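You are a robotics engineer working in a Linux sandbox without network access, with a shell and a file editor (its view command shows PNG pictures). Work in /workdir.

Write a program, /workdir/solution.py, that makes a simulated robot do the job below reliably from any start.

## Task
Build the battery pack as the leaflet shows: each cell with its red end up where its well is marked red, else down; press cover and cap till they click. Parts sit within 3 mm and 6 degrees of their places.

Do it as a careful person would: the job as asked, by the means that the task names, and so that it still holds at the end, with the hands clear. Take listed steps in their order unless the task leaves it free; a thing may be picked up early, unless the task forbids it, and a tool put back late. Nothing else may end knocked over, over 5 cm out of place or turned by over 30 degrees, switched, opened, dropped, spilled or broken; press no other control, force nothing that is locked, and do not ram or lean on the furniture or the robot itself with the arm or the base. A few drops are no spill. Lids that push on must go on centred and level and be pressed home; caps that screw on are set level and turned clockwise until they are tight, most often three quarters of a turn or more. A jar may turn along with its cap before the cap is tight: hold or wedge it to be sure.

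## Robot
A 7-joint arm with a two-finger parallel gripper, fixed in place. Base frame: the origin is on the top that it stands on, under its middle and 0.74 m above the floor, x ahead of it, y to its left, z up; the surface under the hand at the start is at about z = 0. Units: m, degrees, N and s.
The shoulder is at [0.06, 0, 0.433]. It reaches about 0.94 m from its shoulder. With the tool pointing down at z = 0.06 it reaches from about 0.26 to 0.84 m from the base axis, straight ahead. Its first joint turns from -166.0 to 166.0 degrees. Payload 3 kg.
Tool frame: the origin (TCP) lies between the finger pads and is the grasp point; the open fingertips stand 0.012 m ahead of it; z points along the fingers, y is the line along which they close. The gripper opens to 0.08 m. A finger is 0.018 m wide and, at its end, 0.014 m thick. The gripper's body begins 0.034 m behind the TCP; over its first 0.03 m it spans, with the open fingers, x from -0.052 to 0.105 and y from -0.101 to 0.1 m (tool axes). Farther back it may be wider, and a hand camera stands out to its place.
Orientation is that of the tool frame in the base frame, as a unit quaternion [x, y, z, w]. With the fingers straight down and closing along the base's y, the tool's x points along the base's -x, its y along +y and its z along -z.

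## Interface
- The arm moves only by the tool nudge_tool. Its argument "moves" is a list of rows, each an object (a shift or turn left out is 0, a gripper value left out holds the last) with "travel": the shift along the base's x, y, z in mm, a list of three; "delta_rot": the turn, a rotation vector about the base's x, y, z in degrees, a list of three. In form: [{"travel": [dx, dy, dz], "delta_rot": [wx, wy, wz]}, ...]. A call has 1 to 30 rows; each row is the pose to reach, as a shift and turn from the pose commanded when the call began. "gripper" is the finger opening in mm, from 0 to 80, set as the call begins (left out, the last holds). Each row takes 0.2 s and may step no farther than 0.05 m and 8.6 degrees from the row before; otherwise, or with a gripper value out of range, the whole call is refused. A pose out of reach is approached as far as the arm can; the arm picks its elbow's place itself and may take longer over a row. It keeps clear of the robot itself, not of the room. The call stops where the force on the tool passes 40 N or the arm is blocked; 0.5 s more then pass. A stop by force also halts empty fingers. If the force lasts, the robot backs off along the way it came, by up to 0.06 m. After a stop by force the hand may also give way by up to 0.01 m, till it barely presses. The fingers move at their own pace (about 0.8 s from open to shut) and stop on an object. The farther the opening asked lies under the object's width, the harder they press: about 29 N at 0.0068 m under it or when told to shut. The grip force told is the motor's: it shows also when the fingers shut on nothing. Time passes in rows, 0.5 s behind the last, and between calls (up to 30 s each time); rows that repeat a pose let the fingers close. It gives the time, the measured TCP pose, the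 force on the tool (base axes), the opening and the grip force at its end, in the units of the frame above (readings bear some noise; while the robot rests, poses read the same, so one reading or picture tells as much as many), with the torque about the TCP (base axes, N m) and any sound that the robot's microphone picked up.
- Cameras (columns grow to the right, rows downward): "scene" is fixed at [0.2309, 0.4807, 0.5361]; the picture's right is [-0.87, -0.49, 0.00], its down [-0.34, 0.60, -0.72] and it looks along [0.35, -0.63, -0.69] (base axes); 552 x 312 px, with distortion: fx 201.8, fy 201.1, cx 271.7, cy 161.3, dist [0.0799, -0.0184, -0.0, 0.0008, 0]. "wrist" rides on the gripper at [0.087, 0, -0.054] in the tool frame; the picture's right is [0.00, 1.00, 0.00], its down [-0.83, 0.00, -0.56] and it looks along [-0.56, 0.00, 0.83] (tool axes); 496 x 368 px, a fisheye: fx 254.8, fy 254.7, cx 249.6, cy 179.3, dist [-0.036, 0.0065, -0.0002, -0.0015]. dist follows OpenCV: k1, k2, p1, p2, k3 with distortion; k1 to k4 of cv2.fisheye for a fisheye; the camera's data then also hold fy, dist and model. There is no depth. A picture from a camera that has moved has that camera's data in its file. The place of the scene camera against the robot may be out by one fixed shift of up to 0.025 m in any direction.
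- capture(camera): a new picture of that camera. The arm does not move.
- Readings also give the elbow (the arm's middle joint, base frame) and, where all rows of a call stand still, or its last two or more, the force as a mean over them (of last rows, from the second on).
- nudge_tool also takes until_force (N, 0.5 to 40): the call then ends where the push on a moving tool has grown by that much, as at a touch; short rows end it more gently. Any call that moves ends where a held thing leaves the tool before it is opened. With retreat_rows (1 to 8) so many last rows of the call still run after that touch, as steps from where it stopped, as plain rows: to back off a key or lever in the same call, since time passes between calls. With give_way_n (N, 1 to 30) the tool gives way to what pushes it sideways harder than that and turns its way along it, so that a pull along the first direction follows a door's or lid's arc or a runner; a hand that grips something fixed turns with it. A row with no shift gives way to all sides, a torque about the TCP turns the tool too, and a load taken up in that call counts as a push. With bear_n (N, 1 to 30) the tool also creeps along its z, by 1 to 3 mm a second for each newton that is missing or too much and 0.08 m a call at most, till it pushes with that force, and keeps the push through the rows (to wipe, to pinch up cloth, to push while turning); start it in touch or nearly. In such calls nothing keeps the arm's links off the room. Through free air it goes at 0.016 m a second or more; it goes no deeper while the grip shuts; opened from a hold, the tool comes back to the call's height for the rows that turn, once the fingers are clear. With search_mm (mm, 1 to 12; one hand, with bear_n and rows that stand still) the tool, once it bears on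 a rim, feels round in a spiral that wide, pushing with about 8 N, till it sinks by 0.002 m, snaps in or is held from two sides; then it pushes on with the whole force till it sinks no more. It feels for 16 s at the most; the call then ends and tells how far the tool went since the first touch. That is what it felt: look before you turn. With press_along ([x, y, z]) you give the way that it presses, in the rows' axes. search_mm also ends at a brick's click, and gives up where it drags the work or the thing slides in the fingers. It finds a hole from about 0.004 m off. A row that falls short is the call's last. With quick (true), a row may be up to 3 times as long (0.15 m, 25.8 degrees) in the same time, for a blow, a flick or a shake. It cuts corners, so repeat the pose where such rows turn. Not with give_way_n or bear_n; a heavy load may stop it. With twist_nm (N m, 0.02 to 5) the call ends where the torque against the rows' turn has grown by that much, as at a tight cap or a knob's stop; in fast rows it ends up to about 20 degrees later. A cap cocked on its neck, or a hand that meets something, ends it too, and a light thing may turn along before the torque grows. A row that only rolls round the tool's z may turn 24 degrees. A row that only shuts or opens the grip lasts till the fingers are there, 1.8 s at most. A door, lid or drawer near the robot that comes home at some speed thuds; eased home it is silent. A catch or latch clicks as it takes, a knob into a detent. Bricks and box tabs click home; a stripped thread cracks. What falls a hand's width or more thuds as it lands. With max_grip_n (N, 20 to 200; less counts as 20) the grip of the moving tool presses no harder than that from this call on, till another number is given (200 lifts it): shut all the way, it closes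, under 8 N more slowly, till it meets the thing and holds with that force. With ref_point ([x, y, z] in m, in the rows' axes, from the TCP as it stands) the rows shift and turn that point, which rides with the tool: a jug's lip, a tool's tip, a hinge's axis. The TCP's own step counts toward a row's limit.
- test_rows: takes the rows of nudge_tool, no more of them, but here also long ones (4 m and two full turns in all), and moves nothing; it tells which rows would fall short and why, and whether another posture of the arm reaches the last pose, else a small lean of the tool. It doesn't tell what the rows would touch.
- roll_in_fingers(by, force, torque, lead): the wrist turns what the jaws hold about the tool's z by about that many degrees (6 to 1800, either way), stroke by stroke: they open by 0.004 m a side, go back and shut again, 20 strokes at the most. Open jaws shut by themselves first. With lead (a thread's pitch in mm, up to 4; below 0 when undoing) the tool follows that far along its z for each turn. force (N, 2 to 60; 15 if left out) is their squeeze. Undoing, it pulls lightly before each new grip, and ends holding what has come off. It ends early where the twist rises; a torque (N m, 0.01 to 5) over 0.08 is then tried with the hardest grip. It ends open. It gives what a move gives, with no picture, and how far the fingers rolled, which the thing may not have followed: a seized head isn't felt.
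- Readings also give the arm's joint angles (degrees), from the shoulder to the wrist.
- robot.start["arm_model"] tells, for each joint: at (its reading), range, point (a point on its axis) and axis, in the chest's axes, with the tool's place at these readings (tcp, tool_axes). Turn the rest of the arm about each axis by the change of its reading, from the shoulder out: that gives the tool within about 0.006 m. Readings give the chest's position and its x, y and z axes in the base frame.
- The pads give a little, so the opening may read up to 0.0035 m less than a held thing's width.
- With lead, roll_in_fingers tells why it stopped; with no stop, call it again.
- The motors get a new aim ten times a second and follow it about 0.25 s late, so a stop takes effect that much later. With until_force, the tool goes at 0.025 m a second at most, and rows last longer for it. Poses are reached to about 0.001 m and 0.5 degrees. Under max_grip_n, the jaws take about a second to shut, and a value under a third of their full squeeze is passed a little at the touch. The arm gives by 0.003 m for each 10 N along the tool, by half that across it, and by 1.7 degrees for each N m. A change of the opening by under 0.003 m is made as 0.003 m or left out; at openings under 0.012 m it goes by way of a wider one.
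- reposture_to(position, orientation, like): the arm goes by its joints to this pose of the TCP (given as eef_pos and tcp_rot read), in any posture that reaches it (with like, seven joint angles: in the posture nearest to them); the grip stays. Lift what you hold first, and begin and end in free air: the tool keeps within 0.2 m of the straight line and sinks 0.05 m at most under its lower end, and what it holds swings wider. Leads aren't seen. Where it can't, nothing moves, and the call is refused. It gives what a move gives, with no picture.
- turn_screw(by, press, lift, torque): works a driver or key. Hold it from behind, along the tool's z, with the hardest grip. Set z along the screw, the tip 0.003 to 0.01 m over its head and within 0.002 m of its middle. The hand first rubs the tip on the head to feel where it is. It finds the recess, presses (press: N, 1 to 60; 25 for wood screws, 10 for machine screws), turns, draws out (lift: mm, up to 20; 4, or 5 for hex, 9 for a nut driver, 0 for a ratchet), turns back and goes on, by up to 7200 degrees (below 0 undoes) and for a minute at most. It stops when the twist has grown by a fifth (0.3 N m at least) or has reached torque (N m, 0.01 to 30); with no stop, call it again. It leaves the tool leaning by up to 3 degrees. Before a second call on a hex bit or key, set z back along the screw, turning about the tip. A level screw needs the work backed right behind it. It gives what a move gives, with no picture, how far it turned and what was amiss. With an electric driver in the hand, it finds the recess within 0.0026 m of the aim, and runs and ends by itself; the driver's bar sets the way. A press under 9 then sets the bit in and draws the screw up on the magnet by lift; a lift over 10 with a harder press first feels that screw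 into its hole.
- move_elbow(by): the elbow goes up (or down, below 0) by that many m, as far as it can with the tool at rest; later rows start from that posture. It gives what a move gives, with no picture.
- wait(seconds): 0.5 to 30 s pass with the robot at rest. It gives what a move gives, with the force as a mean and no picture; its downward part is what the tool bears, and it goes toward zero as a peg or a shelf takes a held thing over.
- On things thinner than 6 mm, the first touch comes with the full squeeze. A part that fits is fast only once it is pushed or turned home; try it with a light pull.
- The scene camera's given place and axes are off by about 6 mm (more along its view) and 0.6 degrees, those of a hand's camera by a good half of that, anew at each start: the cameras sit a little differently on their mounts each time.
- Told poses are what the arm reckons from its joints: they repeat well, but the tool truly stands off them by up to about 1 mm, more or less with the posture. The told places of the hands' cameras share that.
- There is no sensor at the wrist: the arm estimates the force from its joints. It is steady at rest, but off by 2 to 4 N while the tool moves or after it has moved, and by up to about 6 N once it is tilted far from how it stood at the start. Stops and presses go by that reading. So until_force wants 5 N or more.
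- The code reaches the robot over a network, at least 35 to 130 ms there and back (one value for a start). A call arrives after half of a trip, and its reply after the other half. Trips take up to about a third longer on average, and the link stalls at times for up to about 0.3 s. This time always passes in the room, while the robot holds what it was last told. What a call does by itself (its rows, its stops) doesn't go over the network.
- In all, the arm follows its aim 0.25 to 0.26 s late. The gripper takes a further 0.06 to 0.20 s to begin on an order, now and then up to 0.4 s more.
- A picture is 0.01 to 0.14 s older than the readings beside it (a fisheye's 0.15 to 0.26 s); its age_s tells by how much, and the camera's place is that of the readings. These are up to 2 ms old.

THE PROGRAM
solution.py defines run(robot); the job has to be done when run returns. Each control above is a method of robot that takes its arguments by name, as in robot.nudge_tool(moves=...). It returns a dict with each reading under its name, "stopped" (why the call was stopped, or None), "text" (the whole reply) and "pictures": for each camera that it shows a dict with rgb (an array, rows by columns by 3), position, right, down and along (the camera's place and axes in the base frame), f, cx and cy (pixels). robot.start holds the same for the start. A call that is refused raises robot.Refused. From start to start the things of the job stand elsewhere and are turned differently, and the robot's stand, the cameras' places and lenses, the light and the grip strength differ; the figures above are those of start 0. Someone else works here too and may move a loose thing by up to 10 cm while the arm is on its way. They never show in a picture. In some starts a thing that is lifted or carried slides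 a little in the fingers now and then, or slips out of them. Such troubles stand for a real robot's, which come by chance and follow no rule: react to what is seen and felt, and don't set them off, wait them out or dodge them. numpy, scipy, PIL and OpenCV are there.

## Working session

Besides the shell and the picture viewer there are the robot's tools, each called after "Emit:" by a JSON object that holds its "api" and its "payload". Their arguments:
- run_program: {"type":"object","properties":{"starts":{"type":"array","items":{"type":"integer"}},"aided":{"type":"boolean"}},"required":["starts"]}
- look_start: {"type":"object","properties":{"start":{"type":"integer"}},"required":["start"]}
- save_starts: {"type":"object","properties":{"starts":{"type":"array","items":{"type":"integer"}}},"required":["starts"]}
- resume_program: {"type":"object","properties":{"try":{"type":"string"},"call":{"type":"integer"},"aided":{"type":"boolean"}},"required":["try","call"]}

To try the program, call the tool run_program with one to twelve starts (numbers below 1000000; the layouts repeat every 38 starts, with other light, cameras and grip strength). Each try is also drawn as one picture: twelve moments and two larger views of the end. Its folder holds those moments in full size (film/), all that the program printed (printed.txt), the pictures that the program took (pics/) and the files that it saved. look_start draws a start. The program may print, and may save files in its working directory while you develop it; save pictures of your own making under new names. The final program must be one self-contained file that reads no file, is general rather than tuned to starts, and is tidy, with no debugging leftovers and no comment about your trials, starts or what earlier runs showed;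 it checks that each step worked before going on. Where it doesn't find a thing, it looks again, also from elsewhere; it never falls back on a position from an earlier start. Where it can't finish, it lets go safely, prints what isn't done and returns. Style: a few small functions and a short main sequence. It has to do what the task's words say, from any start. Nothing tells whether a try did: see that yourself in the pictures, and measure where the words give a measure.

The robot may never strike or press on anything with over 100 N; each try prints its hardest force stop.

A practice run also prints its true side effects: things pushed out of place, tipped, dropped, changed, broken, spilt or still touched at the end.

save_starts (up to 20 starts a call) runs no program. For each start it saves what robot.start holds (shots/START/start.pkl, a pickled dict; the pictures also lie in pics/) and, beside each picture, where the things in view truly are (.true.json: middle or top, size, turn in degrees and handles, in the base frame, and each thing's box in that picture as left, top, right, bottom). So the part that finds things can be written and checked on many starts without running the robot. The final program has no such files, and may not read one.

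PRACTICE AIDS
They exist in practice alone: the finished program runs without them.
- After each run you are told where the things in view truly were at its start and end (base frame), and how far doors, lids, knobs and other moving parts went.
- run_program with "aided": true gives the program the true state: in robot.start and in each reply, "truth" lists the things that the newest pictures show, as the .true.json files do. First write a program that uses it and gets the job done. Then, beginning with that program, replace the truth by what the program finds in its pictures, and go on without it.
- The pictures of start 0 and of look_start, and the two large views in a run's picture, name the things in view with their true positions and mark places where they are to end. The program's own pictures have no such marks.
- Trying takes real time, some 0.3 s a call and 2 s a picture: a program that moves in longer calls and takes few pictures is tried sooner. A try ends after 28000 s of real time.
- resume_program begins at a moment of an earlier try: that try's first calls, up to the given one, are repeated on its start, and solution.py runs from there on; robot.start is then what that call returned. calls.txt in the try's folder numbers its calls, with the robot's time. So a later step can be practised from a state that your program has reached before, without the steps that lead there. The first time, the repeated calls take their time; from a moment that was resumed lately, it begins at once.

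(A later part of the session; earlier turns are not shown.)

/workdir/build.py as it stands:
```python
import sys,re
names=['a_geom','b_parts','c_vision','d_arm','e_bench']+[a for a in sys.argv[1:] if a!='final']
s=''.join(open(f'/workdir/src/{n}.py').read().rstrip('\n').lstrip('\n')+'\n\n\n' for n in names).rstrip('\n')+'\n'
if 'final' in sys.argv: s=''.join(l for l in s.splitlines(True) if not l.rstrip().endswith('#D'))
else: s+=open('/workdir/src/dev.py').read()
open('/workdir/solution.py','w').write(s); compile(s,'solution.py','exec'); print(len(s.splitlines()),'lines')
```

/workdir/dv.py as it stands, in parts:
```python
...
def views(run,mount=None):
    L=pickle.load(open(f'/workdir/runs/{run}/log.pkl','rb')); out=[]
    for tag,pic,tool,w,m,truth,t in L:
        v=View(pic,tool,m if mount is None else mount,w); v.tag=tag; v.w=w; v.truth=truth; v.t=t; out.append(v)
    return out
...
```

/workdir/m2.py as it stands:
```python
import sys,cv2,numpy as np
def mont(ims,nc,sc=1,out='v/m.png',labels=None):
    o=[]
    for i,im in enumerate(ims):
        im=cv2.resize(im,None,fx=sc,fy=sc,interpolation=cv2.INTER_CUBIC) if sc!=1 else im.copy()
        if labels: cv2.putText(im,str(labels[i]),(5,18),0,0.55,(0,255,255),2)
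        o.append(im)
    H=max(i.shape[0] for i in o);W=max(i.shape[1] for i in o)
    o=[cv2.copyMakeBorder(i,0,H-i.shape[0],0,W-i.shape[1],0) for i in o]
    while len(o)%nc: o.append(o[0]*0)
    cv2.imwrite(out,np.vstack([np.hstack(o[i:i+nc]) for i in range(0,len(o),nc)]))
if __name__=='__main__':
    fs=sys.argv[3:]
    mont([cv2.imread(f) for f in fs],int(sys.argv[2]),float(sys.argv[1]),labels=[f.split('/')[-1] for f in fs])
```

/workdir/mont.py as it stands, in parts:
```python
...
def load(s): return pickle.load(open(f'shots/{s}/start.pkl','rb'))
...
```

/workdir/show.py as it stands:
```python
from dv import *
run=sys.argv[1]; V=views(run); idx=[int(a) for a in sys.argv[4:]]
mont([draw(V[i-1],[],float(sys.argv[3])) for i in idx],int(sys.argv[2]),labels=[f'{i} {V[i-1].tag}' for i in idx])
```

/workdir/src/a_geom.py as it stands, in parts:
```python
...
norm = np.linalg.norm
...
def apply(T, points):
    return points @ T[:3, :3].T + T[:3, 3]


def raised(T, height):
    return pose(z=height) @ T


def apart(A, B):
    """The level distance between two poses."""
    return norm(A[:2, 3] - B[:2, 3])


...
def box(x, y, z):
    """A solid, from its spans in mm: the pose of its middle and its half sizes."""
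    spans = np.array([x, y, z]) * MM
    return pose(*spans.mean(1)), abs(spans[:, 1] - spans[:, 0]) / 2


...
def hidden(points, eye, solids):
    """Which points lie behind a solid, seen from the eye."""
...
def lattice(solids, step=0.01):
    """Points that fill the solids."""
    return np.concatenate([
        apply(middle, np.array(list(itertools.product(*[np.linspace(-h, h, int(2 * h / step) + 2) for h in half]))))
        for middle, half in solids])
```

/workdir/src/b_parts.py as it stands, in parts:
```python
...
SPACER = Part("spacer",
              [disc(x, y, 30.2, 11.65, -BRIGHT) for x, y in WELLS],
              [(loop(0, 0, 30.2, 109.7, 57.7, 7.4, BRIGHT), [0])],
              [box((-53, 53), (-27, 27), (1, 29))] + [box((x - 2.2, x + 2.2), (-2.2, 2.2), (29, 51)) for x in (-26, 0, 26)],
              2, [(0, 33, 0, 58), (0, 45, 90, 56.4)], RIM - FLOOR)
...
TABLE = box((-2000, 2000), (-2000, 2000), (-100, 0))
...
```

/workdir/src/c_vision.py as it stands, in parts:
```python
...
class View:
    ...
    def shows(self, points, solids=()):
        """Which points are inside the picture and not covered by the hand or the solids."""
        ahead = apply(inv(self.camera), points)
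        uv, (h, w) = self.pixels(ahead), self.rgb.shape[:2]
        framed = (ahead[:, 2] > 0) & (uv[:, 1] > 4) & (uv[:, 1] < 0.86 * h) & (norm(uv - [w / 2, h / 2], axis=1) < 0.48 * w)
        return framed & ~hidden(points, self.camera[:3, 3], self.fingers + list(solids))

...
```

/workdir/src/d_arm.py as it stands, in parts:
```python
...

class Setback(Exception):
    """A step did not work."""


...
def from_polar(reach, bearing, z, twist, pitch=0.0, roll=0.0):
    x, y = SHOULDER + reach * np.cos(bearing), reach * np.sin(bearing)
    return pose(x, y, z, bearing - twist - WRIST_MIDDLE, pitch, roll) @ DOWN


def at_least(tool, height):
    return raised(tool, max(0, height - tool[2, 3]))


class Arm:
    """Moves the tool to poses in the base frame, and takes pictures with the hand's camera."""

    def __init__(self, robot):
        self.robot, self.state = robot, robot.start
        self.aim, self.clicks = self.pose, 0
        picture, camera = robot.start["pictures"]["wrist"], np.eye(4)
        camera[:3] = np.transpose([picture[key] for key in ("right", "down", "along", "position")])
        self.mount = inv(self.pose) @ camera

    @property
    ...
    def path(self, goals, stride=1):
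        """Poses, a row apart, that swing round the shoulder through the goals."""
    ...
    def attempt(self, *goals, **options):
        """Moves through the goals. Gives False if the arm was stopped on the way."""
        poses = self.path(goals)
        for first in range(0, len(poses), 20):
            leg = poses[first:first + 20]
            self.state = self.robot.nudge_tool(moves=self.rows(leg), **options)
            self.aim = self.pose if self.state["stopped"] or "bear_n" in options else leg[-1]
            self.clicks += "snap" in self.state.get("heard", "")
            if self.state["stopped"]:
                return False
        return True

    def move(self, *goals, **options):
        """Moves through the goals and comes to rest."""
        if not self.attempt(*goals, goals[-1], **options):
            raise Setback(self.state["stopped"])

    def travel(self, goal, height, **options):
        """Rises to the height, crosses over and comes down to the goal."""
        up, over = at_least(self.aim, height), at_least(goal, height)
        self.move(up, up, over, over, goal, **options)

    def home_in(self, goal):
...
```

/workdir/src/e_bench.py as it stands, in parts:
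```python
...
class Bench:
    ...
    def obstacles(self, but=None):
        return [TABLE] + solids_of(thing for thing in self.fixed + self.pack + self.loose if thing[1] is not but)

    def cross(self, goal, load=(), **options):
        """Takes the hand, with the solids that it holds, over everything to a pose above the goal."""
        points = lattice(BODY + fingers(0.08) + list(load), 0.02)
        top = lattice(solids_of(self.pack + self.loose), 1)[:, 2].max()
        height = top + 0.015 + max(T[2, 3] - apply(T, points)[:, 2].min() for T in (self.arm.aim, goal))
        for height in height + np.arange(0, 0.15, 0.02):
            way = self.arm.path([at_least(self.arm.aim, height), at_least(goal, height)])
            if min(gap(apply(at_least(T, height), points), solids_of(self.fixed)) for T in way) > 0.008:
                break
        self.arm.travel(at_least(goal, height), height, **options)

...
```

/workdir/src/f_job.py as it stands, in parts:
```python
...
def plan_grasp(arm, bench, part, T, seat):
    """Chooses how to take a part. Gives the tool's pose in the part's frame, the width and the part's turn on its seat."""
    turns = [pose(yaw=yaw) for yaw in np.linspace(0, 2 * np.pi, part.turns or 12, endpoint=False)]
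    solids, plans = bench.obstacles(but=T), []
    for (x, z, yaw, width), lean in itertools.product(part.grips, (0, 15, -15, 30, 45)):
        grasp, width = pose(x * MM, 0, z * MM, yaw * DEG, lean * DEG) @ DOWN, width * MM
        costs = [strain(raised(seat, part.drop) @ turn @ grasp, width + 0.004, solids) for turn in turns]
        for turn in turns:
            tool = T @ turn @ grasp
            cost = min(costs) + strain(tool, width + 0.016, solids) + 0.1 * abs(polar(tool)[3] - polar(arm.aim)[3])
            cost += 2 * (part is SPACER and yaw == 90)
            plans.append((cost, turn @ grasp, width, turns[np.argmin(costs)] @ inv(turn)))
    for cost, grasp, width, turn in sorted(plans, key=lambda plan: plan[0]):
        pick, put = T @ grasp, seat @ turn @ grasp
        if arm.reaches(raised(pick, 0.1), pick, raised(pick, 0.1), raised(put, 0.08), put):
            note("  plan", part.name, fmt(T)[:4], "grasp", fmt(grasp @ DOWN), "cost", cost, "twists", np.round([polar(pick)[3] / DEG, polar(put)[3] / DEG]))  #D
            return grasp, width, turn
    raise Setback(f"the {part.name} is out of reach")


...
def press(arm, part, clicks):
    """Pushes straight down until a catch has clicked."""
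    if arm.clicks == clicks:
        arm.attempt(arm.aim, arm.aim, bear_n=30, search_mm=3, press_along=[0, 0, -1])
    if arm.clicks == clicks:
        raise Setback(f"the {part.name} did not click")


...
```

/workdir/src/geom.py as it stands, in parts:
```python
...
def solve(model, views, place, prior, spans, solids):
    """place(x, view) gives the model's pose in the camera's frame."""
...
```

```bash
cd /workdir; grep -v "  seen" runs/011_start7/notes.txt | cut -c1-230 | tail -60; ls runs/011_start7; cat runs/011_start7/printed.txt | tail -30
```

```text
[37]    mv t=218 {'until_force': 6} err [0.3 0.1 2.9] TOUCH  F [1.9, 2.3, -0.5] w 21.10 40.30
[37]   peck [0. 0.] [ 0.3  0.1 28.1] False
[37]    mv t=220 {'until_force': 6} err [-0.3  0.3  3.8] TOUCH  F [0.1, 1.7, 0.7] w 21.10 39.70
[37]   peck [-0.5 -0.5] [-0.7 -0.1 29. ] False
[37]    mv t=222 {'until_force': 6} err [ 0.5 -0.2  3.1] TOUCH  F [1.3, 2.8, -0.6] w 21.10 40.00
[37]   peck [ 0.25 -0.75] [ 0.8 -0.9 28.3] False
[37]    mv t=224 {'until_force': 6} err [-0.3 -0.6  3.5] TOUCH  F [0.3, 0.4, 0.7] w 21.10 40.30
[37]   peck [-0.5   0.75] [-0.6 -0.2 28.7] False
[37]    mv t=226 {'until_force': 6} err [-0.4 -0.1  3.3] TOUCH  F [0.8, 0.1, -1.1] w 21.10 39.50
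[37]   peck [-0.25  1.  ] [-1.   0.9 28.5] False
[37]   peck [0. 1.] [ 0.2  1.3 24.9] True
[37]    mv t=230 {'until_force': 6} err [0.2 0.3 0.7] TOUCH  F [-0.2, 0.3, 0.1] w 21.10 40.10
[37]   lowered [1.2, 0.7, -0.3, 0.2, -0.2, -0.0]
[38]   seated [-0.6, -1.3, -0.0, 0.0, 0.0, -0.0] 0.94
[38] == white-up cell [-39.0, -13.0, 0.0]
[38]   plan white-up cell [186.3, -141.4, 5.0, 0.0] grasp [0.0, 0.0, 44.0, -60.0, 30.0, 0.0] cost 3.38 twists [ 57. -31.]
[39]   plan white-up cell [185.4, -142.1, 5.0, 0.0] grasp [0.0, 0.0, 44.0, -60.0, 30.0, 0.0] cost 3.31 twists [ 56. -31.]
[40]   near [185.8, -142.2, 5.0, -0.0] 0.95
[40]    mv t=250 {'gripper': 0.0} err [-0.3 -0.  -0.3]   F [-1.1, 1.0, 0.0] w 21.10 39.80
[41]   gripped [0.2, 0.4, 0.5, -0.1, -0.2, 0.4] 0.85
[42]   in hand [ 0.5 -0.3  0.3 -0. ] 0.83 0.87 
[42]   track spacer [1.3, -1.0, 14.3, -0.0] 0.66
[42]    mv t=260 {'until_force': 6} err [ 0.1 -0.2  2.9] TOUCH  F [0.4, 0.6, 1.1] w 21.10 39.80
[42]   peck [0. 0.] [ 0.1 -0.2 28.1] False
[42]   peck [-0.25  0.75] [-0.2  0.2 24.8] True
[42]   lowered [0.8, -0.3, 12.4, 0.3, -0.1, -0.1]
[43]   seated [-0.0, -0.4, -0.0, -0.0, 0.0, 0.0] 0.84
[43] == white-up cell [-13.0, 13.0, 0.0]
[43]   plan white-up cell [171.4, -89.7, 5.0, 0.0] grasp [0.0, 0.0, 44.0, 0.0, 45.0, 0.0] cost 7.32 twists [ 6. -9.]
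[44]   plan white-up cell [173.0, -90.4, 0.0, -0.0] grasp [0.0, 0.0, 44.0, 0.0, 30.0, 0.0] cost 4.61 twists [  6. -99.]
[45]   plan white-up cell [173.6, -90.0, 0.0, -0.0] grasp [0.0, 0.0, 44.0, 0.0, 30.0, 0.0] cost 4.61 twists [  7. -99.]
[46]   near [175.3, -90.1, 0.0, -0.0] 0.27
[47]   plan white-up cell [171.7, -90.5, 5.0, -0.0] grasp [0.0, 0.0, 44.0, 0.0, 30.0, 0.0] cost 4.61 twists [  6. -99.]
[48]   near [172.7, -90.2, 5.0, -0.0] 0.59
[48]    mv t=301 {'gripper': 0.0} err [-0.9 -0.2 -0.3]   F [-1.3, 0.9, 0.3] w 21.10 39.90
[49]   gripped [0.5, -0.1, 0.6, -0.3, 0.1, 0.2] 0.12
[49]    mv t=305 {} err [-111.8  -47.7   -0.2]   F [-1.8, -0.2, 0.5] w 21.10 40.40
[50]   in hand [-0.  -0.3  0.5 -0.4] 0.86 0.91 
[50]   track spacer [1.3, -1.0, 14.3, -0.0] 0.03
[50]    mv t=306 {'until_force': 10} err [-111.8  -47.7   33.3]  {'out of reach, approached as far as the arm can': "row 1 (row 1: the arm would meet the robot's body; short by 0.033 m and 0.0 degrees)"} F [-1.7, -0.2, 0.5] w 21.1
[50]    mv t=307 {} err [-111.8  -47.7   37.8]  {'out of reach, approached as far as the arm can': "row 1 (row 1: the arm would meet the robot's body; short by 0.009 m and 7.0 degrees)"} F [-1.8, -0.3, 0.5] w 21.10 39.80
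[50]    mv t=308 {'until_force': 6} err [-111.8  -47.7   45.3]  {'out of reach, approached as far as the arm can': "row 1 (row 1: the arm would meet the robot's body; short by 0.007 m and 0.0 degrees)"} F [-1.8, -0.3, 0.5] w 21.10
[50]   peck [0. 0.] [-110.7  -47.5   70.5] True
[50]    mv t=309 {'until_force': 6} err [-112.   -47.7   45. ]   F [-1.5, 0.2, 1.3] w 21.10 39.90
[50]   lowered [44.5, 112.1, 58.0, -96.4, -0.0, 0.1]
[50]    mv t=310 {'gripper': 29.1} err [-112.   -47.6   45. ]   F [-1.5, 0.2, 1.8] w 29.10 0.00
[50]    mv t=311 {} err [-112.   -47.6   -5. ]  {'out of reach, approached as far as the arm can': "row 1 (row 1: the arm would meet the robot's body; short by 0.025 m and 0.0 degrees)"} F [-1.6, 0.2, 1.7] w 29.10 0.00
[51]   seated [-0.0, 0.0, 0.0, -0.0, 0.0, -0.0] 0.00
[51] Traceback (most recent call last):
  File "solution.py", line 768, in run
    try: _run(robot)
         ~~~~^^^^^^^
  File "solution.py", line 734, in run
    install(arm, bench, *step)
    ~~~~~~~^^^^^^^^^^^^^^^^^^^
  File "solution.py", line 722, in install
    raise Setback(f"the {part.name} is not in its place")
<run_path>.Setback: the white-up cell is not in its place

[51] cpu 37.30
calls.txt
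film
film.png
log.pkl
notes.txt
pics
printed.txt
solution.py
<run_path>.Setback: the white-up cell is not in its place
```

```bash
cd /workdir; tail -32 runs/011_start7/calls.txt | cut -c1-330; echo; tail -8 runs/011_start0/calls.txt | cut -c1-300; cat runs/011_start0/printed.txt | tail
```

```text
361 293.2 s test_rows
362 293.2 s test_rows
363 293.3 s test_rows
364 293.4 s test_rows
365 293.5 s test_rows
366 293.6 s test_rows
367 293.7 s test_rows
368 293.7 s test_rows
369 293.8 s test_rows
370 293.9 s test_rows
371 294.0 s test_rows
372 294.1 s test_rows
373 294.2 s test_rows
374 294.2 s test_rows
375 294.3 s test_rows
376 294.4 s test_rows
377 294.5 s test_rows
378 298.2 s nudge_tool
379 298.3 s capture
380 300.0 s nudge_tool
381 301.2 s nudge_tool
382 301.3 s capture
383 303.7 s nudge_tool
384 304.9 s nudge_tool
385 305.1 s capture
386 306.0 s nudge_tool
387 306.7 s nudge_tool
388 307.6 s nudge_tool
389 308.6 s nudge_tool
390 309.8 s nudge_tool
391 310.6 s nudge_tool
392 310.7 s capture

233 303.6 s nudge_tool
234 304.6 s nudge_tool
235 305.6 s nudge_tool
236 306.6 s nudge_tool
237 307.5 s nudge_tool
238 307.5 s capture
239 308.8 s nudge_tool
240 326.0 s nudge_tool
<run_path>.Setback: the cover did not click
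```

```bash
cd /workdir; python show.py 011_start7 3 0.9 44 45 46 48 49 50
```

```text
(no output)
```

View /workdir/v/m.png

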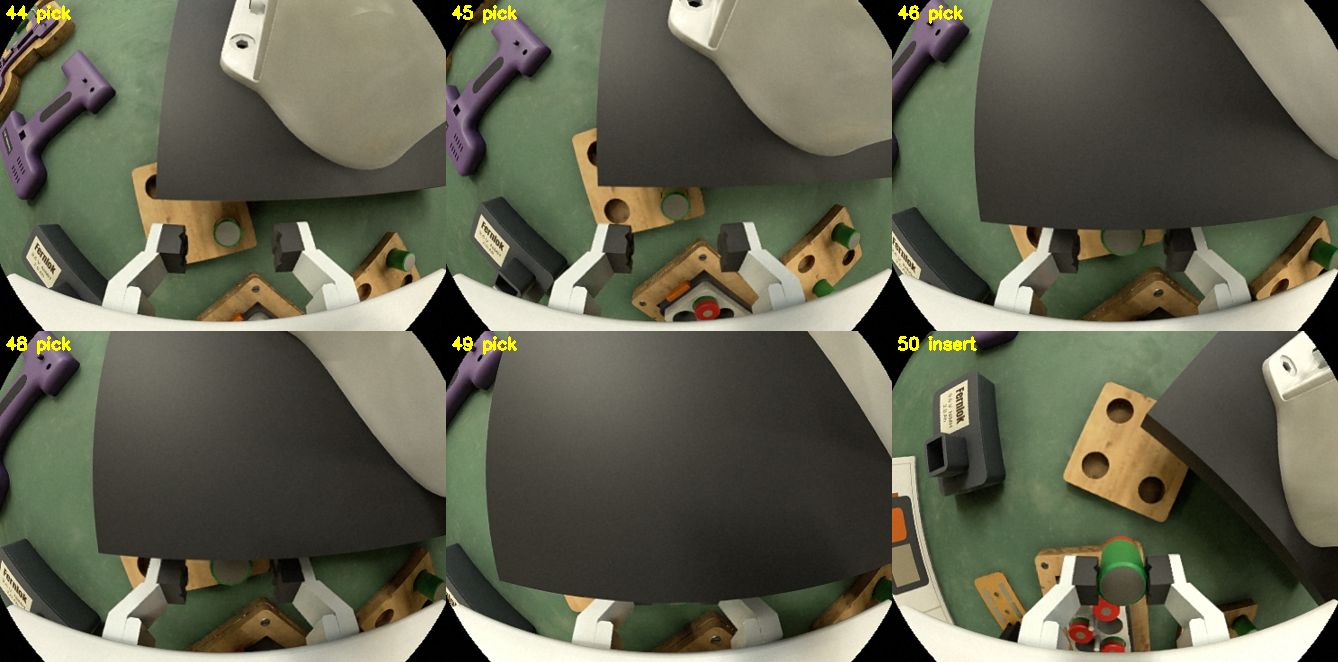

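```bash
cd /workdir; cat > t16.py <<'EOF'
from dv import *
V=views('011_start7')
def ray(v,uv):
    L=v.lens; K=np.array([[L['f'],0,L['cx']],[0,L['fy'],L['cy']],[0,0,1]])
    p=cv2.fisheye.undistortPoints(np.array([[uv]],float),K,np.array(L['dist'][:4],float))[0,0]
    d=v.camera[:3,:3]@np.r_[p,1]; return v.camera[:3,3],d/norm(d)
def tri(obs):
    A=0;b=0
    for i,uv in obs:
        o,d=ray(V[i-1],uv); M=np.eye(3)-np.outer(d,d); A=A+M; b=b+M@o
    return np.linalg.solve(A,b)
s=.9
print(tri([(44,(157/s,198/s)),(45,((597-446)/s,185/s)),(46,((981-892)/s,221/s)),(48,(99/s,(552-331)/s)),(50,((1143-892)/s,(418-331)/s))]))
for i,uv in [(44,(440/s,188/s)),(50,((1335-892)/s,(610-331)/s)),(44,(180/s,5/s))]:
    o,d=ray(V[i-1],uv); print(o+d*(0.1-o[2])/d[2])
for s in range(38):
    d=pickle.load(open(f'shots/{s}/start.pkl','rb')); print(s,d['chest position'],d['eef_pos'],end=' | ')
EOF
python t16.py
```

```text
[ 0.14781222 -0.13082668  0.10066862]
[0.14935545 0.08935997 0.1       ]
[0.14282402 0.14781911 0.1       ]
[-0.00644786 -0.12845242  0.1       ]
0 [-0.0001, 0.0001, 0.433] [0.5336, 0.0877, 0.3548] | 1 [-0.0001, 0.0002, 0.4328] [0.2481, 0.3229, 0.3187] | 2 [-0.0002, 0.0, 0.433] [0.4826, 0.0481, 0.2702] | 3 [0.0, 0.0, 0.4331] [0.0182, -0.4714, 0.3274] | 4 [-0.0, 0.0, 0.433] [0.4832, 0.0452, 0.3452] | 5 [-0.0001, 0.0002, 0.4329] [0.5114, -0.0474, 0.3257] | 6 [0.0001, 0.0, 0.433] [0.504, -0.0844, 0.3491] | 7 [-0.0001, 0.0001, 0.4329] [0.4516, 0.2726, 0.2616] | 8 [-0.0, -0.0, 0.433] [0.0003, 0.3872, 0.2984] | 9 [0.0001, 0.0, 0.4331] [0.1815, 0.4032, 0.2658] | 10 [0.0001, 0.0001, 0.4329] [0.479, -0.0797, 0.3052] | 11 [0.0001, 0.0, 0.4329] [0.3751, 0.3803, 0.3354] | 12 [-0.0003, 0.0, 0.4329] [0.5347, -0.0853, 0.2753] | 13 [0.0001, 0.0001, 0.4329] [0.4539, 0.1699, 0.2857] | 14 [-0.0001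, -0.0, 0.433] [0.3469, 0.3253, 0.2548] | 15 [0.0001, 0.0, 0.433] [0.0506, 0.4496, 0.247] | 16 [0.0001, -0.0, 0.4329] [0.4633, -0.0765, 0.3278] | 17 [0.0001, -0.0001, 0.4331] [0.4735, -0.1048, 0.2899] | 18 [-0.0, -0.0001, 0.4329] [0.309, 0.4071, 0.324] | 19 [-0.0002, 0.0001, 0.4329] [-0.0424, 0.3832, 0.3384] | 20 [0.0001, 0.0001, 0.4331] [0.5068, 0.2227, 0.33] | 21 [-0.0001, 0.0001, 0.433] [0.2752, 0.4123, 0.3544] | 22 [-0.0, 0.0, 0.4328] [0.3003, 0.3815, 0.3124] | 23 [-0.0001, 0.0, 0.4331] [0.473, 0.1073, 0.3227] | 24 [-0.0002, -0.0, 0.4332] [0.0982, 0.4037, 0.2799] | 25 [-0.0002, -0.0, 0.4329] [0.1425, 0.4118, 0.3258] | 26 [-0.0002, 0.0, 0.4331] [0.5155, 0.2178, 0.2998] | 27 [0.0001, 0.0, 0.4329] [0.4735, 0.2989, 0.3158] | 28 [-0.0001, -0.0001, 0.4331] [0.4819, -0.0546, 0.3339] | 29 [0.0001, -0.0, 0.4331] [0.4854, 0.0016, 0.2818] | 30 [0.0001, -0.0, 0.4331] [0.4854, -0.0059, 0.3306] | 31 [-0.0001, -0.0, 0.433] [0.1218, 0.5089, 0.3434] | 32 [0.0, 0.0, 0.4331] [0.3464, 0.3289, 0.2937] | 33 [0.0, -0.0001, 0.4328] [0.4875, 0.0302, 0.2945] | 34 [-0.0, -0.0, 0.433] [0.4991, -0.2536, 0.2522] | 35 [-0.0002, -0.0001, 0.4331] [0.2892, 0.3734, 0.3215] | 36 [-0.0001, -0.0, 0.4328] [0.5092, -0.0818, 0.3132] | 37 [-0.0001, -0.0001, 0.433] [0.4576, -0.1616, 0.3196] | 
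```

View /workdir/runs/011_start7/film.png

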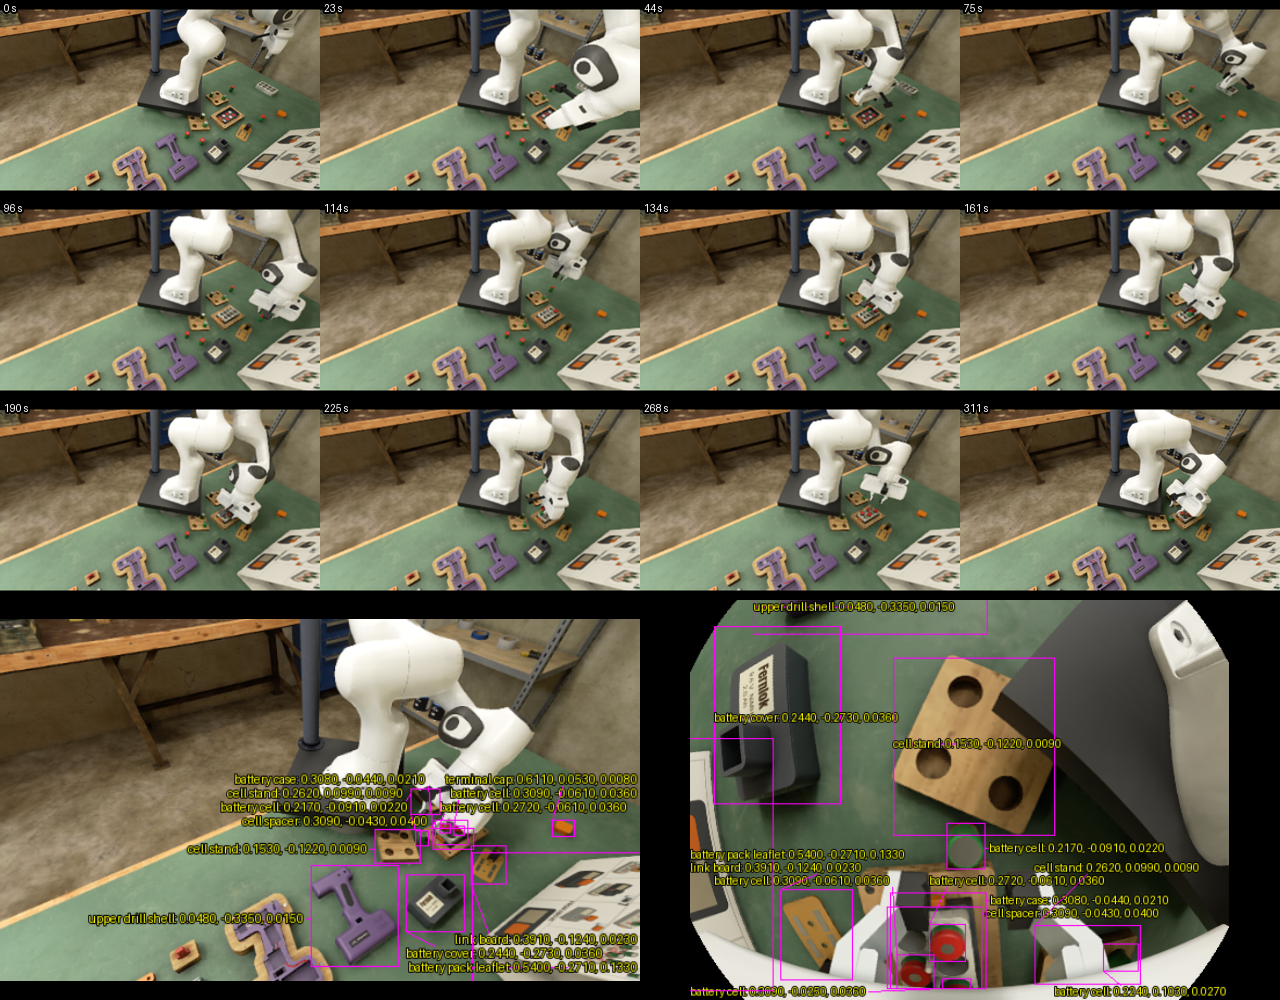

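```bash
cd /workdir; python - <<'EOF'
import re
def sub(f,a,b):
    s=open(f).read(); assert a in s,(f,a); open(f,'w').write(s.replace(a,b))
sub('src/d_arm.py','''

class Setback''','''
PLINTH = [box((-250, 148), (-131, 131), (84, 100)), box((-60, 125), (-70, 70), (100, 430))]


class Setback''')
sub('src/c_vision.py','self.fingers + list(solids))','self.fingers + PLINTH + list(solids))')
sub('src/d_arm.py','''            self.aim = self.pose if self.state["stopped"] or "bear_n" in options else leg[-1]
            self.clicks += "snap" in self.state.get("heard", "")
            if self.state["stopped"]:
                return False
''','''            self.clicks += "snap" in self.state.get("heard", "")
            halted = self.state["stopped"] or "out of reach" in self.state["text"] or apart(self.pose, leg[-1]) > 0.01
            self.aim = self.pose if halted or "bear_n" in options else leg[-1]
            if halted:
                return False
''')
sub('src/d_arm.py','raise Setback(self.state["stopped"])','raise Setback(self.state["stopped"] or "the arm fell short")')
sub('src/d_arm.py','''        """Rises to the height, crosses over and comes down to the goal."""
        up, over = at_least(self.aim, height), at_least(goal, height)
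        self.move(up, up, over, over, goal, **options)
''','''        """Rises to the height, crosses over and comes down to the goal."""
        up, *way, over = crossing(self.aim, goal, height)
        self.move(up, up, *way, over, over, goal, **options)
''')
sub('src/d_arm.py','''

class Arm:''','''

def crossing(start, goal, height):
    """The corners of a way from above one tool pose to above another, which turns the hand well clear of the base."""
    ends = [at_least(T, height) for T in (start, goal)]
    if norm(ends[0] - ends[1]) < 0.1:
        return ends
    return [ends[0], *(from_polar(max(p[0], 0.3), *p[1:]) for p in map(polar, ends) if p[0] < 0.3), ends[1]]


class Arm:''')
sub('src/e_bench.py','self.arm.path([at_least(self.arm.aim, height), at_least(goal, height)])','self.arm.path(crossing(self.arm.aim, goal, height))')
sub('src/e_bench.py','return [TABLE] + solids_of','return [TABLE] + PLINTH + solids_of')
sub('src/f_job.py','''    if arm.clicks == clicks:
        arm.attempt(arm.aim, arm.aim, bear_n=30, search_mm=3, press_along=[0, 0, -1])
''','''    for force in (10, 14, 18, 22, 26, 30, 30):
        if arm.clicks == clicks:
            arm.attempt(*[arm.aim] * 8, bear_n=force, press_along=[0, 0, -1])
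''')
sub('src/f_job.py','''            cost += 2 * (part is SPACER and yaw == 90)
''','''            cost += 2 * (part is SPACER and yaw == 90)
            cost += 6 * hidden(apply(T, lattice(part.solids, 1)), (raised(tool, 0.02) @ arm.mount)[:3, 3], PLINTH).mean()
''')
EOF
python build.py f_job
```

```text
786 lines
```

Emit:
{"api": "run_program", "payload": {"starts": [0,7,2,3], "aided": true}}

```text
start 0: the program ran to its end; ended at 331 s after 250 calls; force stops 1, the hardest at 40 N; side effects: none; picture: runs/012_start0/film.png
truly, at the start (base frame, m): cell spacer middle [0.26, 0.076, 0.026], turned 151.0 degrees; battery cell middle [0.209, 0.213, 0.027], turned 178.0 degrees; battery cell middle [0.211, 0.267, 0.027], turned 178.0 degrees; battery cell middle [0.302, 0.41, 0.022], turned -150.0 degrees; battery cell middle [0.263, 0.21, 0.027], turned 178.0 degrees; battery cell middle [0.531, 0.103, 0.027], turned 178.0 degrees; battery cell middle [0.658, 0.228, 0.022], turned 109.0 degrees; battery cell middle [0.533, 0.157, 0.027], turned 178.0 degrees; battery cell middle [0.538, 0.397, 0.022], turned -161.0 degrees; link board middle [0.302, 0.338, 0.023], turned -6.0 degrees; battery cover middle [0.64, 0.42, 0.036], turned -93.0 degrees; terminal cap middle [0.411, 0.143, 0.008], turned 35.0 degrees; cell stand middle [0.559, 0.129, 0.009], turned -2.0 degrees; battery case middle [0.413, 0.25, 0.021], turned 0.0 degrees
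truly, at the end (base frame, m): link board middle [0.412, 0.248, 0.08], turned 0.0 degrees; battery cover middle [0.411, 0.249, 0.068], turned 0.0 degrees; terminal cap middle [0.411, 0.143, 0.008], turned 35.0 degrees; battery case middle [0.413, 0.249, 0.021], turned 0.0 degrees; cell stand middle [0.558, 0.129, 0.009], turned -2.0 degrees; cell stand middle [0.237, 0.239, 0.009], turned -2.0 degrees; upper drill shell middle [0.803, 0.27, 0.015], turned 0.0 degrees; battery pack leaflet middle [0.354, 0.579, 0.133], turned 0.0 degrees
<run_path>.Setback: stopped in row 1: the force on the tool passed its limit at 40 N (the readings are from after the stop); the commanded pose is now the measured one

start 7: the program ran to its end; ended at 461 s after 331 calls; force stops 0; side effects: none; picture: runs/012_start7/film.png
truly, at the start (base frame, m): cell spacer middle [0.579, 0.261, 0.026], turned 136.0 degrees; battery cell middle [0.356, 0.199, 0.022], turned -13.0 degrees; battery cell middle [0.3, 0.095, 0.027], turned 39.0 degrees; battery cell middle [0.487, -0.02, 0.022], turned 37.0 degrees; battery cell middle [0.224, 0.103, 0.027], turned 39.0 degrees; battery cell middle [0.172, -0.089, 0.027], turned 15.0 degrees; battery cell middle [0.097, -0.225, 0.022], turned 36.0 degrees; battery cell middle [0.186, -0.142, 0.027], turned 15.0 degrees; battery cell middle [0.172, -0.246, 0.022], turned 30.0 degrees; link board middle [0.391, -0.124, 0.023], turned 61.0 degrees; battery cover middle [0.244, -0.273, 0.036], turned 51.0 degrees; terminal cap middle [0.611, 0.053, 0.008], turned -120.0 degrees; cell stand middle [0.262, 0.099, 0.009], turned -141.0 degrees; battery case middle [0.309, -0.044, 0.021], turned -135.0 degrees
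truly, at the end (base frame, m): battery cover middle [0.311, -0.043, 0.068], turned -135.0 degrees; terminal cap middle [0.292, -0.061, 0.1], turned -135.0 degrees; battery case middle [0.309, -0.045, 0.021], turned -135.0 degrees; cell stand middle [0.153, -0.122, 0.009], turned -165.0 degrees; cell stand middle [0.262, 0.099, 0.009], turned -141.0 degrees; battery pack leaflet middle [0.54, -0.271, 0.133], turned -135.0 degrees; upper drill shell middle [0.048, -0.335, 0.015], turned -135.0 degrees
The battery pack is built.

start 2: the program ran to its end; ended at 338 s after 237 calls; force stops 1, the hardest at 40 N; side effects: none; picture: runs/012_start2/film.png
truly, at the start (base frame, m): cell spacer middle [0.172, 0.322, 0.026], turned 80.0 degrees; battery cell middle [0.409, 0.076, 0.022], turned -147.0 degrees; battery cell middle [0.229, 0.218, 0.027], turned 169.0 degrees; battery cell middle [0.487, 0.101, 0.022], turned 96.0 degrees; battery cell middle [0.271, 0.154, 0.027], turned 169.0 degrees; battery cell middle [0.589, 0.03, 0.027], turned -173.0 degrees; battery cell middle [0.591, 0.231, 0.022], turned -6.0 degrees; battery cell middle [0.583, 0.084, 0.027], turned -173.0 degrees; battery cell middle [0.717, 0.179, 0.022], turned 98.0 degrees; link board middle [0.497, 0.351, 0.023], turned -159.0 degrees; battery cover middle [0.664, 0.328, 0.036], turned -48.0 degrees; terminal cap middle [0.34, 0.292, 0.008], turned 165.0 degrees; cell stand middle [0.613, 0.06, 0.009], turned 7.0 degrees; battery case middle [0.463, 0.2, 0.021], turned 0.0 degrees; cell stand middle [0.25, 0.186, 0.009], turned -11.0 degrees
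truly, at the end (base frame, m): battery cover middle [0.461, 0.199, 0.068], turned 0.0 degrees; terminal cap middle [0.34, 0.292, 0.008], turned 165.0 degrees; cell stand middle [0.25, 0.185, 0.009], turned -12.0 degrees; battery case middle [0.463, 0.199, 0.021], turned 0.0 degrees; battery pack leaflet middle [0.473, 0.524, 0.133], turned -1.0 degrees; cell stand middle [0.612, 0.06, 0.009], turned 7.0 degrees
<run_path>.Setback: stopped in row 2: the force on the tool passed its limit at 40 N (the readings are from after the stop); the commanded pose is now the measured one

start 3: the program ran to its end; ended at 382 s after 272 calls; force stops 0; side effects: none; picture: runs/012_start3/film.png
truly, at the start (base frame, m): cell spacer middle [0.23, -0.162, 0.026], turned 92.0 degrees; battery cell middle [0.13, -0.245, 0.022], turned -112.0 degrees; battery cell middle [0.072, -0.255, 0.027], turned 88.0 degrees; battery cell middle [0.263, -0.322, 0.022], turned 14.0 degrees; battery cell middle [0.016, -0.307, 0.027], turned 88.0 degrees; battery cell middle [0.147, -0.526, 0.027], turned 117.0 degrees; battery cell middle [0.024, -0.465, 0.022], turned -59.0 degrees; battery cell middle [0.195, -0.502, 0.027], turned 117.0 degrees; battery cell middle [0.055, -0.521, 0.022], turned 159.0 degrees; link board middle [0.328, -0.447, 0.023], turned -106.0 degrees; battery cover middle [0.384, -0.587, 0.036], turned -39.0 degrees; terminal cap middle [0.354, -0.06, 0.008], turned 37.0 degrees; cell stand middle [0.183, -0.538, 0.009], turned -63.0 degrees; cell stand middle [0.044, -0.281, 0.009], turned -92.0 degrees; battery case middle [0.2, -0.363, 0.021], turned -90.0 degrees
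truly, at the end (base frame, m): battery cover middle [0.199, -0.359, 0.068], turned -90.0 degrees; terminal cap middle [0.199, -0.385, 0.1], turned 91.0 degrees; battery case middle [0.199, -0.362, 0.021], turned -90.0 degrees; cell stand middle [0.183, -0.536, 0.009], turned -64.0 degrees; cell stand middle [0.044, -0.28, 0.009], turned -92.0 degrees; battery pack leaflet middle [0.512, -0.286, 0.133], turned -91.0 degrees; upper drill shell middle [0.221, -0.753, 0.015], turned -90.0 degrees
The battery pack is built.
```

```bash
cd /workdir; for s in 0 2 3 7; do echo "--- $s"; sed -n '/== cover/,$p' runs/012_start$s/notes.txt | grep -v "  seen\|^ \|peck\|plan" | cut -c1-250; done; grep -h "SLID" runs/012*/notes.txt
```

```text
--- 0
[62] == cover [0.0, 0.0, 17.7]
[64]   near [639.8, 421.4, -0.0, -92.8] 0.72
[64]    mv t=297 {'gripper': 0.0} err [-0.6 -0.2 -0.1]   F [1.2, 0.3, 0.3] w 29.40 29.10
[65]   gripped [0.6, -0.2, 0.1, -0.2, -0.1, 0.2] 0.55
[66]   in hand [ 0.8 -0.6 -0.3 -0.1] 0.43 0.51 
[66]   track spacer [1.7, -1.9, 14.3, 0.1] 0.37
[67]   in hand [ 1.8 -1.1  0.1 -0.1] 0.46 0.56 
[67]    mv t=308 {'until_force': 6} err [-0.3  0.3  2.4] TOUCH  F [0.1, -0.9, 1.3] w 29.40 29.30
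[67]   lowered [-0.6, 0.3, 1.5, -0.1, 0.3, -0.0]
[67]    mv t=310 {'bear_n': 10, 'press_along': [0, 0, -1]} err [ 0.7  0.  -1. ]   F [-1.4, -0.8, 10.3] w 29.40 28.50
[67]    mv t=312 {'bear_n': 14, 'press_along': [0, 0, -1]} err [ 0.   0.2 -0.1]   F [-2.3, -1.4, 13.5] w 29.40 28.80
[67]    mv t=314 {'bear_n': 18, 'press_along': [0, 0, -1]} err [ 0.   0.1 -0.1]   F [-3.8, -2.8, 19.5] w 29.40 28.60
[67]    mv t=316 {'bear_n': 22, 'press_along': [0, 0, -1]} err [-1.3  0.4 -0.7]  {'heard': 'snap'} F [-7.5, -0.9, 20.3] w 29.40 29.40
[67]    mv t=320 {} err [ 1.2 -1.2 -7.5]   F [1.2, -0.4, -1.3] w 37.60 0.00
[68]   seated [-0.3, 1.2, 0.9, -0.3, 0.2, 0.5] 0.76
[68] == cap [26.0, 0.0, 60.5]
[68]    mv t=324 {'gripper': 59.0} err [ 1.2 -0.8 -7.8]   F [0.8, 0.4, -2.3] w 59.40 0.10
[69]    mv t=329 {'until_force': 10} err [ 1.  -1.5 -7.8]   F [-0.9, 2.2, -0.9] w 59.40 0.00
[70]   near [410.9, 143.6, 0.0, 35.9] 0.88
[70]    mv t=331 {'until_force': 8} err [ 1.  -0.5 -0.6] the force on the tool passed its limit at 40 N (the readings are from after the stop); the commanded pose is now the measured one {'stops so far': '1, the hardest at 40 N'} F [0.5, -0.9, 0.6] w
[70] Traceback (most recent call last):
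<run_path>.Setback: stopped in row 1: the force on the tool passed its limit at 40 N (the readings are from after the stop); the commanded pose is now the measured one

[70] cpu 45.85
--- 2
[61] == cover [0.0, 0.0, 17.7]
[63]   near [664.0, 328.2, 0.0, -48.0] 0.72
[63]    mv t=304 {'gripper': 0.0} err [-0.4  0.6  0.2]   F [0.2, 0.2, 1.3] w 33.40 32.80
[64]   gripped [0.3, -0.2, -0.2, 0.1, 0.2, -0.2] 0.69
[65]   in hand [ 0.6 -0.5 -0.1 -0.1] 0.72 0.80 
[65]   track spacer [0.7, -1.9, 14.3, 0.1] 0.88
[65]    mv t=314 {'until_force': 6} err [-0.   0.4  4.5] TOUCH  F [0.6, 0.3, 0.8] w 33.40 31.90
[66]   in hand [ 0.9 -0.7 -0.2 -0.2] 0.64 0.83 SLID
[66]    mv t=317 {'until_force': 6} err [-0.1  0.4  3.2] TOUCH  F [0.3, 0.6, 2.6] w 33.40 32.50
[66]   lowered [0.5, 0.8, 2.1, -0.2, -0.4, 0.4]
[66]    mv t=319 {'bear_n': 10, 'press_along': [0, 0, -1]} err [ 0.7  0.1 -0.6]   F [-0.8, 0.0, 9.4] w 33.40 32.10
[66]    mv t=321 {'bear_n': 14, 'press_along': [0, 0, -1]} err [ 0.2  0.  -0.1]   F [-0.7, 0.3, 11.9] w 33.40 32.30
[66]    mv t=324 {'bear_n': 18, 'press_along': [0, 0, -1]} err [-0.2  0.5 -1. ]  {'heard': 'snap'} F [-3.1, 1.0, 16.9] w 33.40 32.30
[66]    mv t=327 {} err [-0.5 -1.3 -6.9]   F [-0.5, 0.9, -0.8] w 41.30 0.10
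[67]   seated [0.1, 0.7, 0.7, -0.9, 0.1, -0.2] 0.83
[67] == cap [26.0, 0.0, 60.5]
[67]    mv t=330 {'gripper': 59.0} err [-1.1 -1.4 -6.6]   F [1.1, -0.4, 0.1] w 59.40 0.00
[68]    mv t=336 {'until_force': 10} err [-0.7 -1.5 -6.6]   F [0.6, -0.7, 1.0] w 59.40 0.00
[69]   near [339.7, 292.7, 0.0, 164.7] 0.88
[69]    mv t=338 {'until_force': 8} err [-0.7 -1.  -2.3] the force on the tool passed its limit at 40 N (the readings are from after the stop); the commanded pose is now the measured one {'stops so far': '1, the hardest at 40 N'} F [0.0, 0.4, 0.8] w 
[69] Traceback (most recent call last):
<run_path>.Setback: stopped in row 2: the force on the tool passed its limit at 40 N (the readings are from after the stop); the commanded pose is now the measured one

[69] cpu 45.34
--- 3
[63] == cover [0.0, 0.0, 17.7]
[65]   near [384.9, -587.1, 0.0, -38.9] 0.78
[65]    mv t=320 {'gripper': 0.0} err [-0.1 -0.3 -0.1]   F [0.5, 0.7, 0.7] w 33.30 26.10
[66]   gripped [0.3, -0.3, 0.1, -0.5, 0.0, -0.0] 0.79
[67]   in hand [-0.  -0.3  0.1 -0.1] 0.75 0.76 
[67]   track spacer [1.8, -1.9, 14.3, 0.2] 0.74
[67]    mv t=330 {'until_force': 6} err [-0.3 -0.9  4.4] TOUCH  F [0.8, 1.4, -0.9] w 33.50 26.00
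[67]    mv t=332 {'until_force': 6} err [0.2 0.4 4.4] TOUCH  F [1.7, 2.0, -1.4] w 33.30 25.70
[67]    mv t=334 {'until_force': 6} err [-0.3  0.1  3.8] TOUCH  F [0.1, 1.4, -0.7] w 33.30 26.30
[67]    mv t=337 {'until_force': 6} err [ 0.8 -0.4  3.5] TOUCH  F [0.9, 1.5, -0.1] w 33.50 26.20
[68]   in hand [ 1.1 -1.4 -0.8 -0. ] 0.35 0.61 SLID
[68]    mv t=340 {'until_force': 6} err [-0.2  0.8  3.7] TOUCH  F [0.5, 0.9, 3.6] w 33.50 25.90
[68]   lowered [-0.5, 1.0, 2.6, 0.2, -0.2, 1.2]
[68]    mv t=342 {'bear_n': 10, 'press_along': [0, 0, -1]} err [ 0.7  0.2 -1.6]  {'heard': 'snap'} F [2.7, 3.2, 10.2] w 33.30 25.90
[68]    mv t=346 {} err [-1.1 -0.6 -2.5]   F [0.4, 1.3, -0.5] w 41.30 0.10
[69]   seated [-0.1, 1.0, 0.8, -0.1, -0.2, -0.1] 0.78
[69] == cap [26.0, 0.0, 60.5]
[69]    mv t=350 {'gripper': 59.0} err [-1.2 -0.8 -2.7]   F [0.0, 0.9, -0.3] w 59.30 0.10
[70]    mv t=355 {'until_force': 10} err [-0.8 -1.  -2.7]   F [-0.2, 0.4, -0.1] w 59.30 0.10
[71]   near [355.0, -59.9, -0.0, 37.1] 0.86
[71]    mv t=357 {'until_force': 8} err [-1.5 -0.7 -2.5]   F [1.2, 1.3, -0.3] w 59.30 0.10
[71]    mv t=359 {'gripper': 0.0} err [-1.4 -0.8 -2.4]   F [-0.4, 1.2, -0.2] w 40.30 25.90
[72]   gripped [0.4, -0.3, 2.4, -0.6, -0.1, -0.3] 0.81
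[72]    mv t=364 {} err [-1.5 -0.6 -3.1]   F [1.0, 1.8, -0.9] w 40.30 25.30
[73]   in hand [ 0.4 -0.1 -0.1  0. ] 0.73 0.73 
[73]   track cover [1.1, -0.7, 32.0, 0.0] 0.62
[73]    mv t=365 {'until_force': 10} err [-0.9 -0.2 -2.8]   F [0.9, 2.5, -0.9] w 40.30 26.00
[73]    mv t=367 {'until_force': 6} err [ 0.1 -0.2  4.3] TOUCH  F [1.5, 2.2, -0.5] w 40.30 25.60
[73]    mv t=369 {'until_force': 6} err [ 0.1 -0.4  4.2] TOUCH  F [0.8, 1.1, -0.6] w 40.30 26.10
[73]    mv t=372 {'until_force': 6} err [-0.2  0.4  4.9] TOUCH  F [0.1, 1.9, 1.0] w 40.30 25.40
[74]   in hand [ 0.5 -0.3 -0.2  0.1] 0.76 0.76 
[74]    mv t=375 {'until_force': 6} err [-0.6 -0.2  2. ] TOUCH  F [0.5, 2.7, 0.6] w 40.30 26.40
[74]   lowered [0.1, -0.4, 1.0, 0.4, -0.1, 0.1]
[74]    mv t=377 {'bear_n': 10, 'press_along': [0, 0, -1]} err [ 0.7  0.5 -1.2]  {'heard': 'snap'} F [-0.9, 3.9, 8.0] w 40.30 26.30
[74]    mv t=380 {} err [-0.2 -0.3 -3.5]   F [-0.6, 1.0, -0.5] w 48.40 0.00
[75]   seated [-2.0, 0.4, 0.5, 0.7, -0.3, -0.4] 0.91
[75]    mv t=382 {} err [ 0.4 -0.4 -3.2]   F [-0.9, 0.7, 0.6] w 48.40 0.00
[75] cpu 48.25
--- 7
[65] == cover [0.0, 0.0, 17.7]
[68]   near [243.3, -273.8, 0.0, 51.2] 0.72
[68]    mv t=379 {'gripper': 0.0} err [ 0.1  0.4 -0. ]   F [-0.4, 0.2, -0.9] w 29.40 40.50
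[69]   gripped [0.6, 0.5, 0.2, 0.3, 0.2, -0.0] 0.55
[70]   in hand [ 0.6 -0.4  0.2  0.3] 0.42 0.60 SLID
[70]   track spacer [1.4, -0.5, 14.3, 0.2] 0.25
[70]    mv t=394 {'until_force': 6} err [-0.2  0.   4.9] TOUCH  F [-1.9, 0.9, 0.9] w 29.40 39.50
[70]    mv t=397 {'until_force': 6} err [ 0.1 -0.   4. ] TOUCH  F [-0.1, 0.8, 0.0] w 29.40 40.30
[70]    mv t=399 {'until_force': 6} err [-0.   0.6  5. ] TOUCH  F [-0.6, 0.2, 2.0] w 29.40 40.10
[70]    mv t=401 {'until_force': 6} err [ 0.2 -0.5  4.9] TOUCH  F [-0.7, 0.9, 1.9] w 29.40 40.20
[70]    mv t=403 {'until_force': 6} err [0.4 0.9 4.8] TOUCH  F [-0.7, 0.8, 2.1] w 29.40 40.10
[70]    mv t=405 {'until_force': 6} err [-0.2 -0.8  4.9] TOUCH  F [-1.3, 2.4, 3.1] w 29.40 40.50
[70]    mv t=407 {'until_force': 6} err [-0.5 -0.1  4.8] TOUCH  F [-1.1, 1.7, 1.8] w 29.40 39.70
[70]    mv t=409 {'until_force': 6} err [0.1 0.2 5. ] TOUCH  F [-0.5, 1.2, 1.8] w 29.40 39.50
[70]    mv t=411 {'until_force': 6} err [ 0.7 -0.1  4.7] TOUCH  F [-1.5, 0.8, 3.2] w 29.40 39.70
[70]    mv t=413 {'until_force': 6} err [-0.6  0.1  4.9] TOUCH  F [-0.8, 1.9, 2.1] w 29.40 39.80
[71]   in hand [ 0.3 -0.4 -0.1 -0. ] 0.54 0.59 
[71]   track spacer [1.4, -0.5, 14.3, 0.2] 0.21
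[71]    mv t=421 {'until_force': 6} err [ 0.3 -0.2  4.8] TOUCH  F [-0.7, 1.2, 2.0] w 29.40 40.40
[71]    mv t=423 {'until_force': 6} err [0.2 0.2 4.8] TOUCH  F [-0.7, 1.9, 2.8] w 29.40 40.00
[71]    mv t=425 {'until_force': 6} err [0.3 0.1 4.9] TOUCH  F [-0.8, 0.6, 1.1] w 29.40 39.90
[71]    mv t=427 {'until_force': 6} err [-0.3  0.   4.8] TOUCH  F [0.1, 0.9, 2.3] w 29.40 40.20
[72]   in hand [-0.   0.   0.4 -0. ] 0.68 0.58 
[72]    mv t=430 {'until_force': 6} err [-0.2  0.3  1.3] TOUCH {'heard': 'snap'} F [-0.1, 1.4, 0.5] w 29.40 40.20
[72]   lowered [-0.6, 0.4, 0.2, 0.3, -0.2, 0.2]
[73]   seated [-0.1, 1.0, 0.5, -0.1, -0.1, 0.1] 0.80
[73] == cap [26.0, 0.0, 60.5]
[75]   near [611.2, 53.4, -0.0, 60.3] 1.00
[75]    mv t=446 {'gripper': 0.0} err [-0.2 -0.   0.6]   F [-0.8, 0.9, 0.5] w 36.20 40.70
[76]   gripped [0.5, 0.3, -0.5, -0.2, -0.2, 0.1] 0.88
[77]   in hand [ 0.2 -0.2  0.5 -0.1] 0.84 0.90 
[77]   track cover [1.2, 0.3, 32.0, 0.1] 0.59
[78]   in hand [ 0.1 -0.1  0.8 -0.1] 0.88 0.90 
[78]    mv t=454 {'until_force': 6} err [0.6 0.2 2. ] TOUCH  F [-1.2, 2.5, 2.2] w 36.20 40.40
[78]   lowered [0.6, -0.3, 1.0, -0.4, -0.2, -0.1]
[78]    mv t=456 {'bear_n': 10, 'press_along': [0, 0, -1]} err [ 0.2  0.2 -1.4]  {'heard': 'snap'} F [-0.1, 5.9, 11.7] w 36.20 40.20
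[78]    mv t=460 {} err [-0.1 -1.  -2.4]   F [-1.2, 0.8, 0.1] w 44.20 0.00
[79]   seated [-0.4, 0.2, 0.6, 0.2, -1.1, -0.1] 0.95
[79]    mv t=461 {} err [-0.7 -0.4 -2.6]   F [-0.7, 0.1, -0.4] w 44.20 0.10
[79] cpu 50.56
[61]   in hand [ 0.8 -0.7 -0.4 -0.1] 0.70 0.85 SLID
[44]   in hand [ 1.6 -1.3 -0.5 -0.2] 0.55 0.73 SLID
[59]   in hand [ 1.2 -0.2 -1.   0.1] 0.55 0.75 SLID
[66]   in hand [ 0.9 -0.7 -0.2 -0.2] 0.64 0.83 SLID
[68]   in hand [ 1.1 -1.4 -0.8 -0. ] 0.35 0.61 SLID
[48]   in hand [ 0.8 -0.4  0.5 -0. ] 0.73 0.90 SLID
[70]   in hand [ 0.6 -0.4  0.2  0.3] 0.42 0.60 SLID
```

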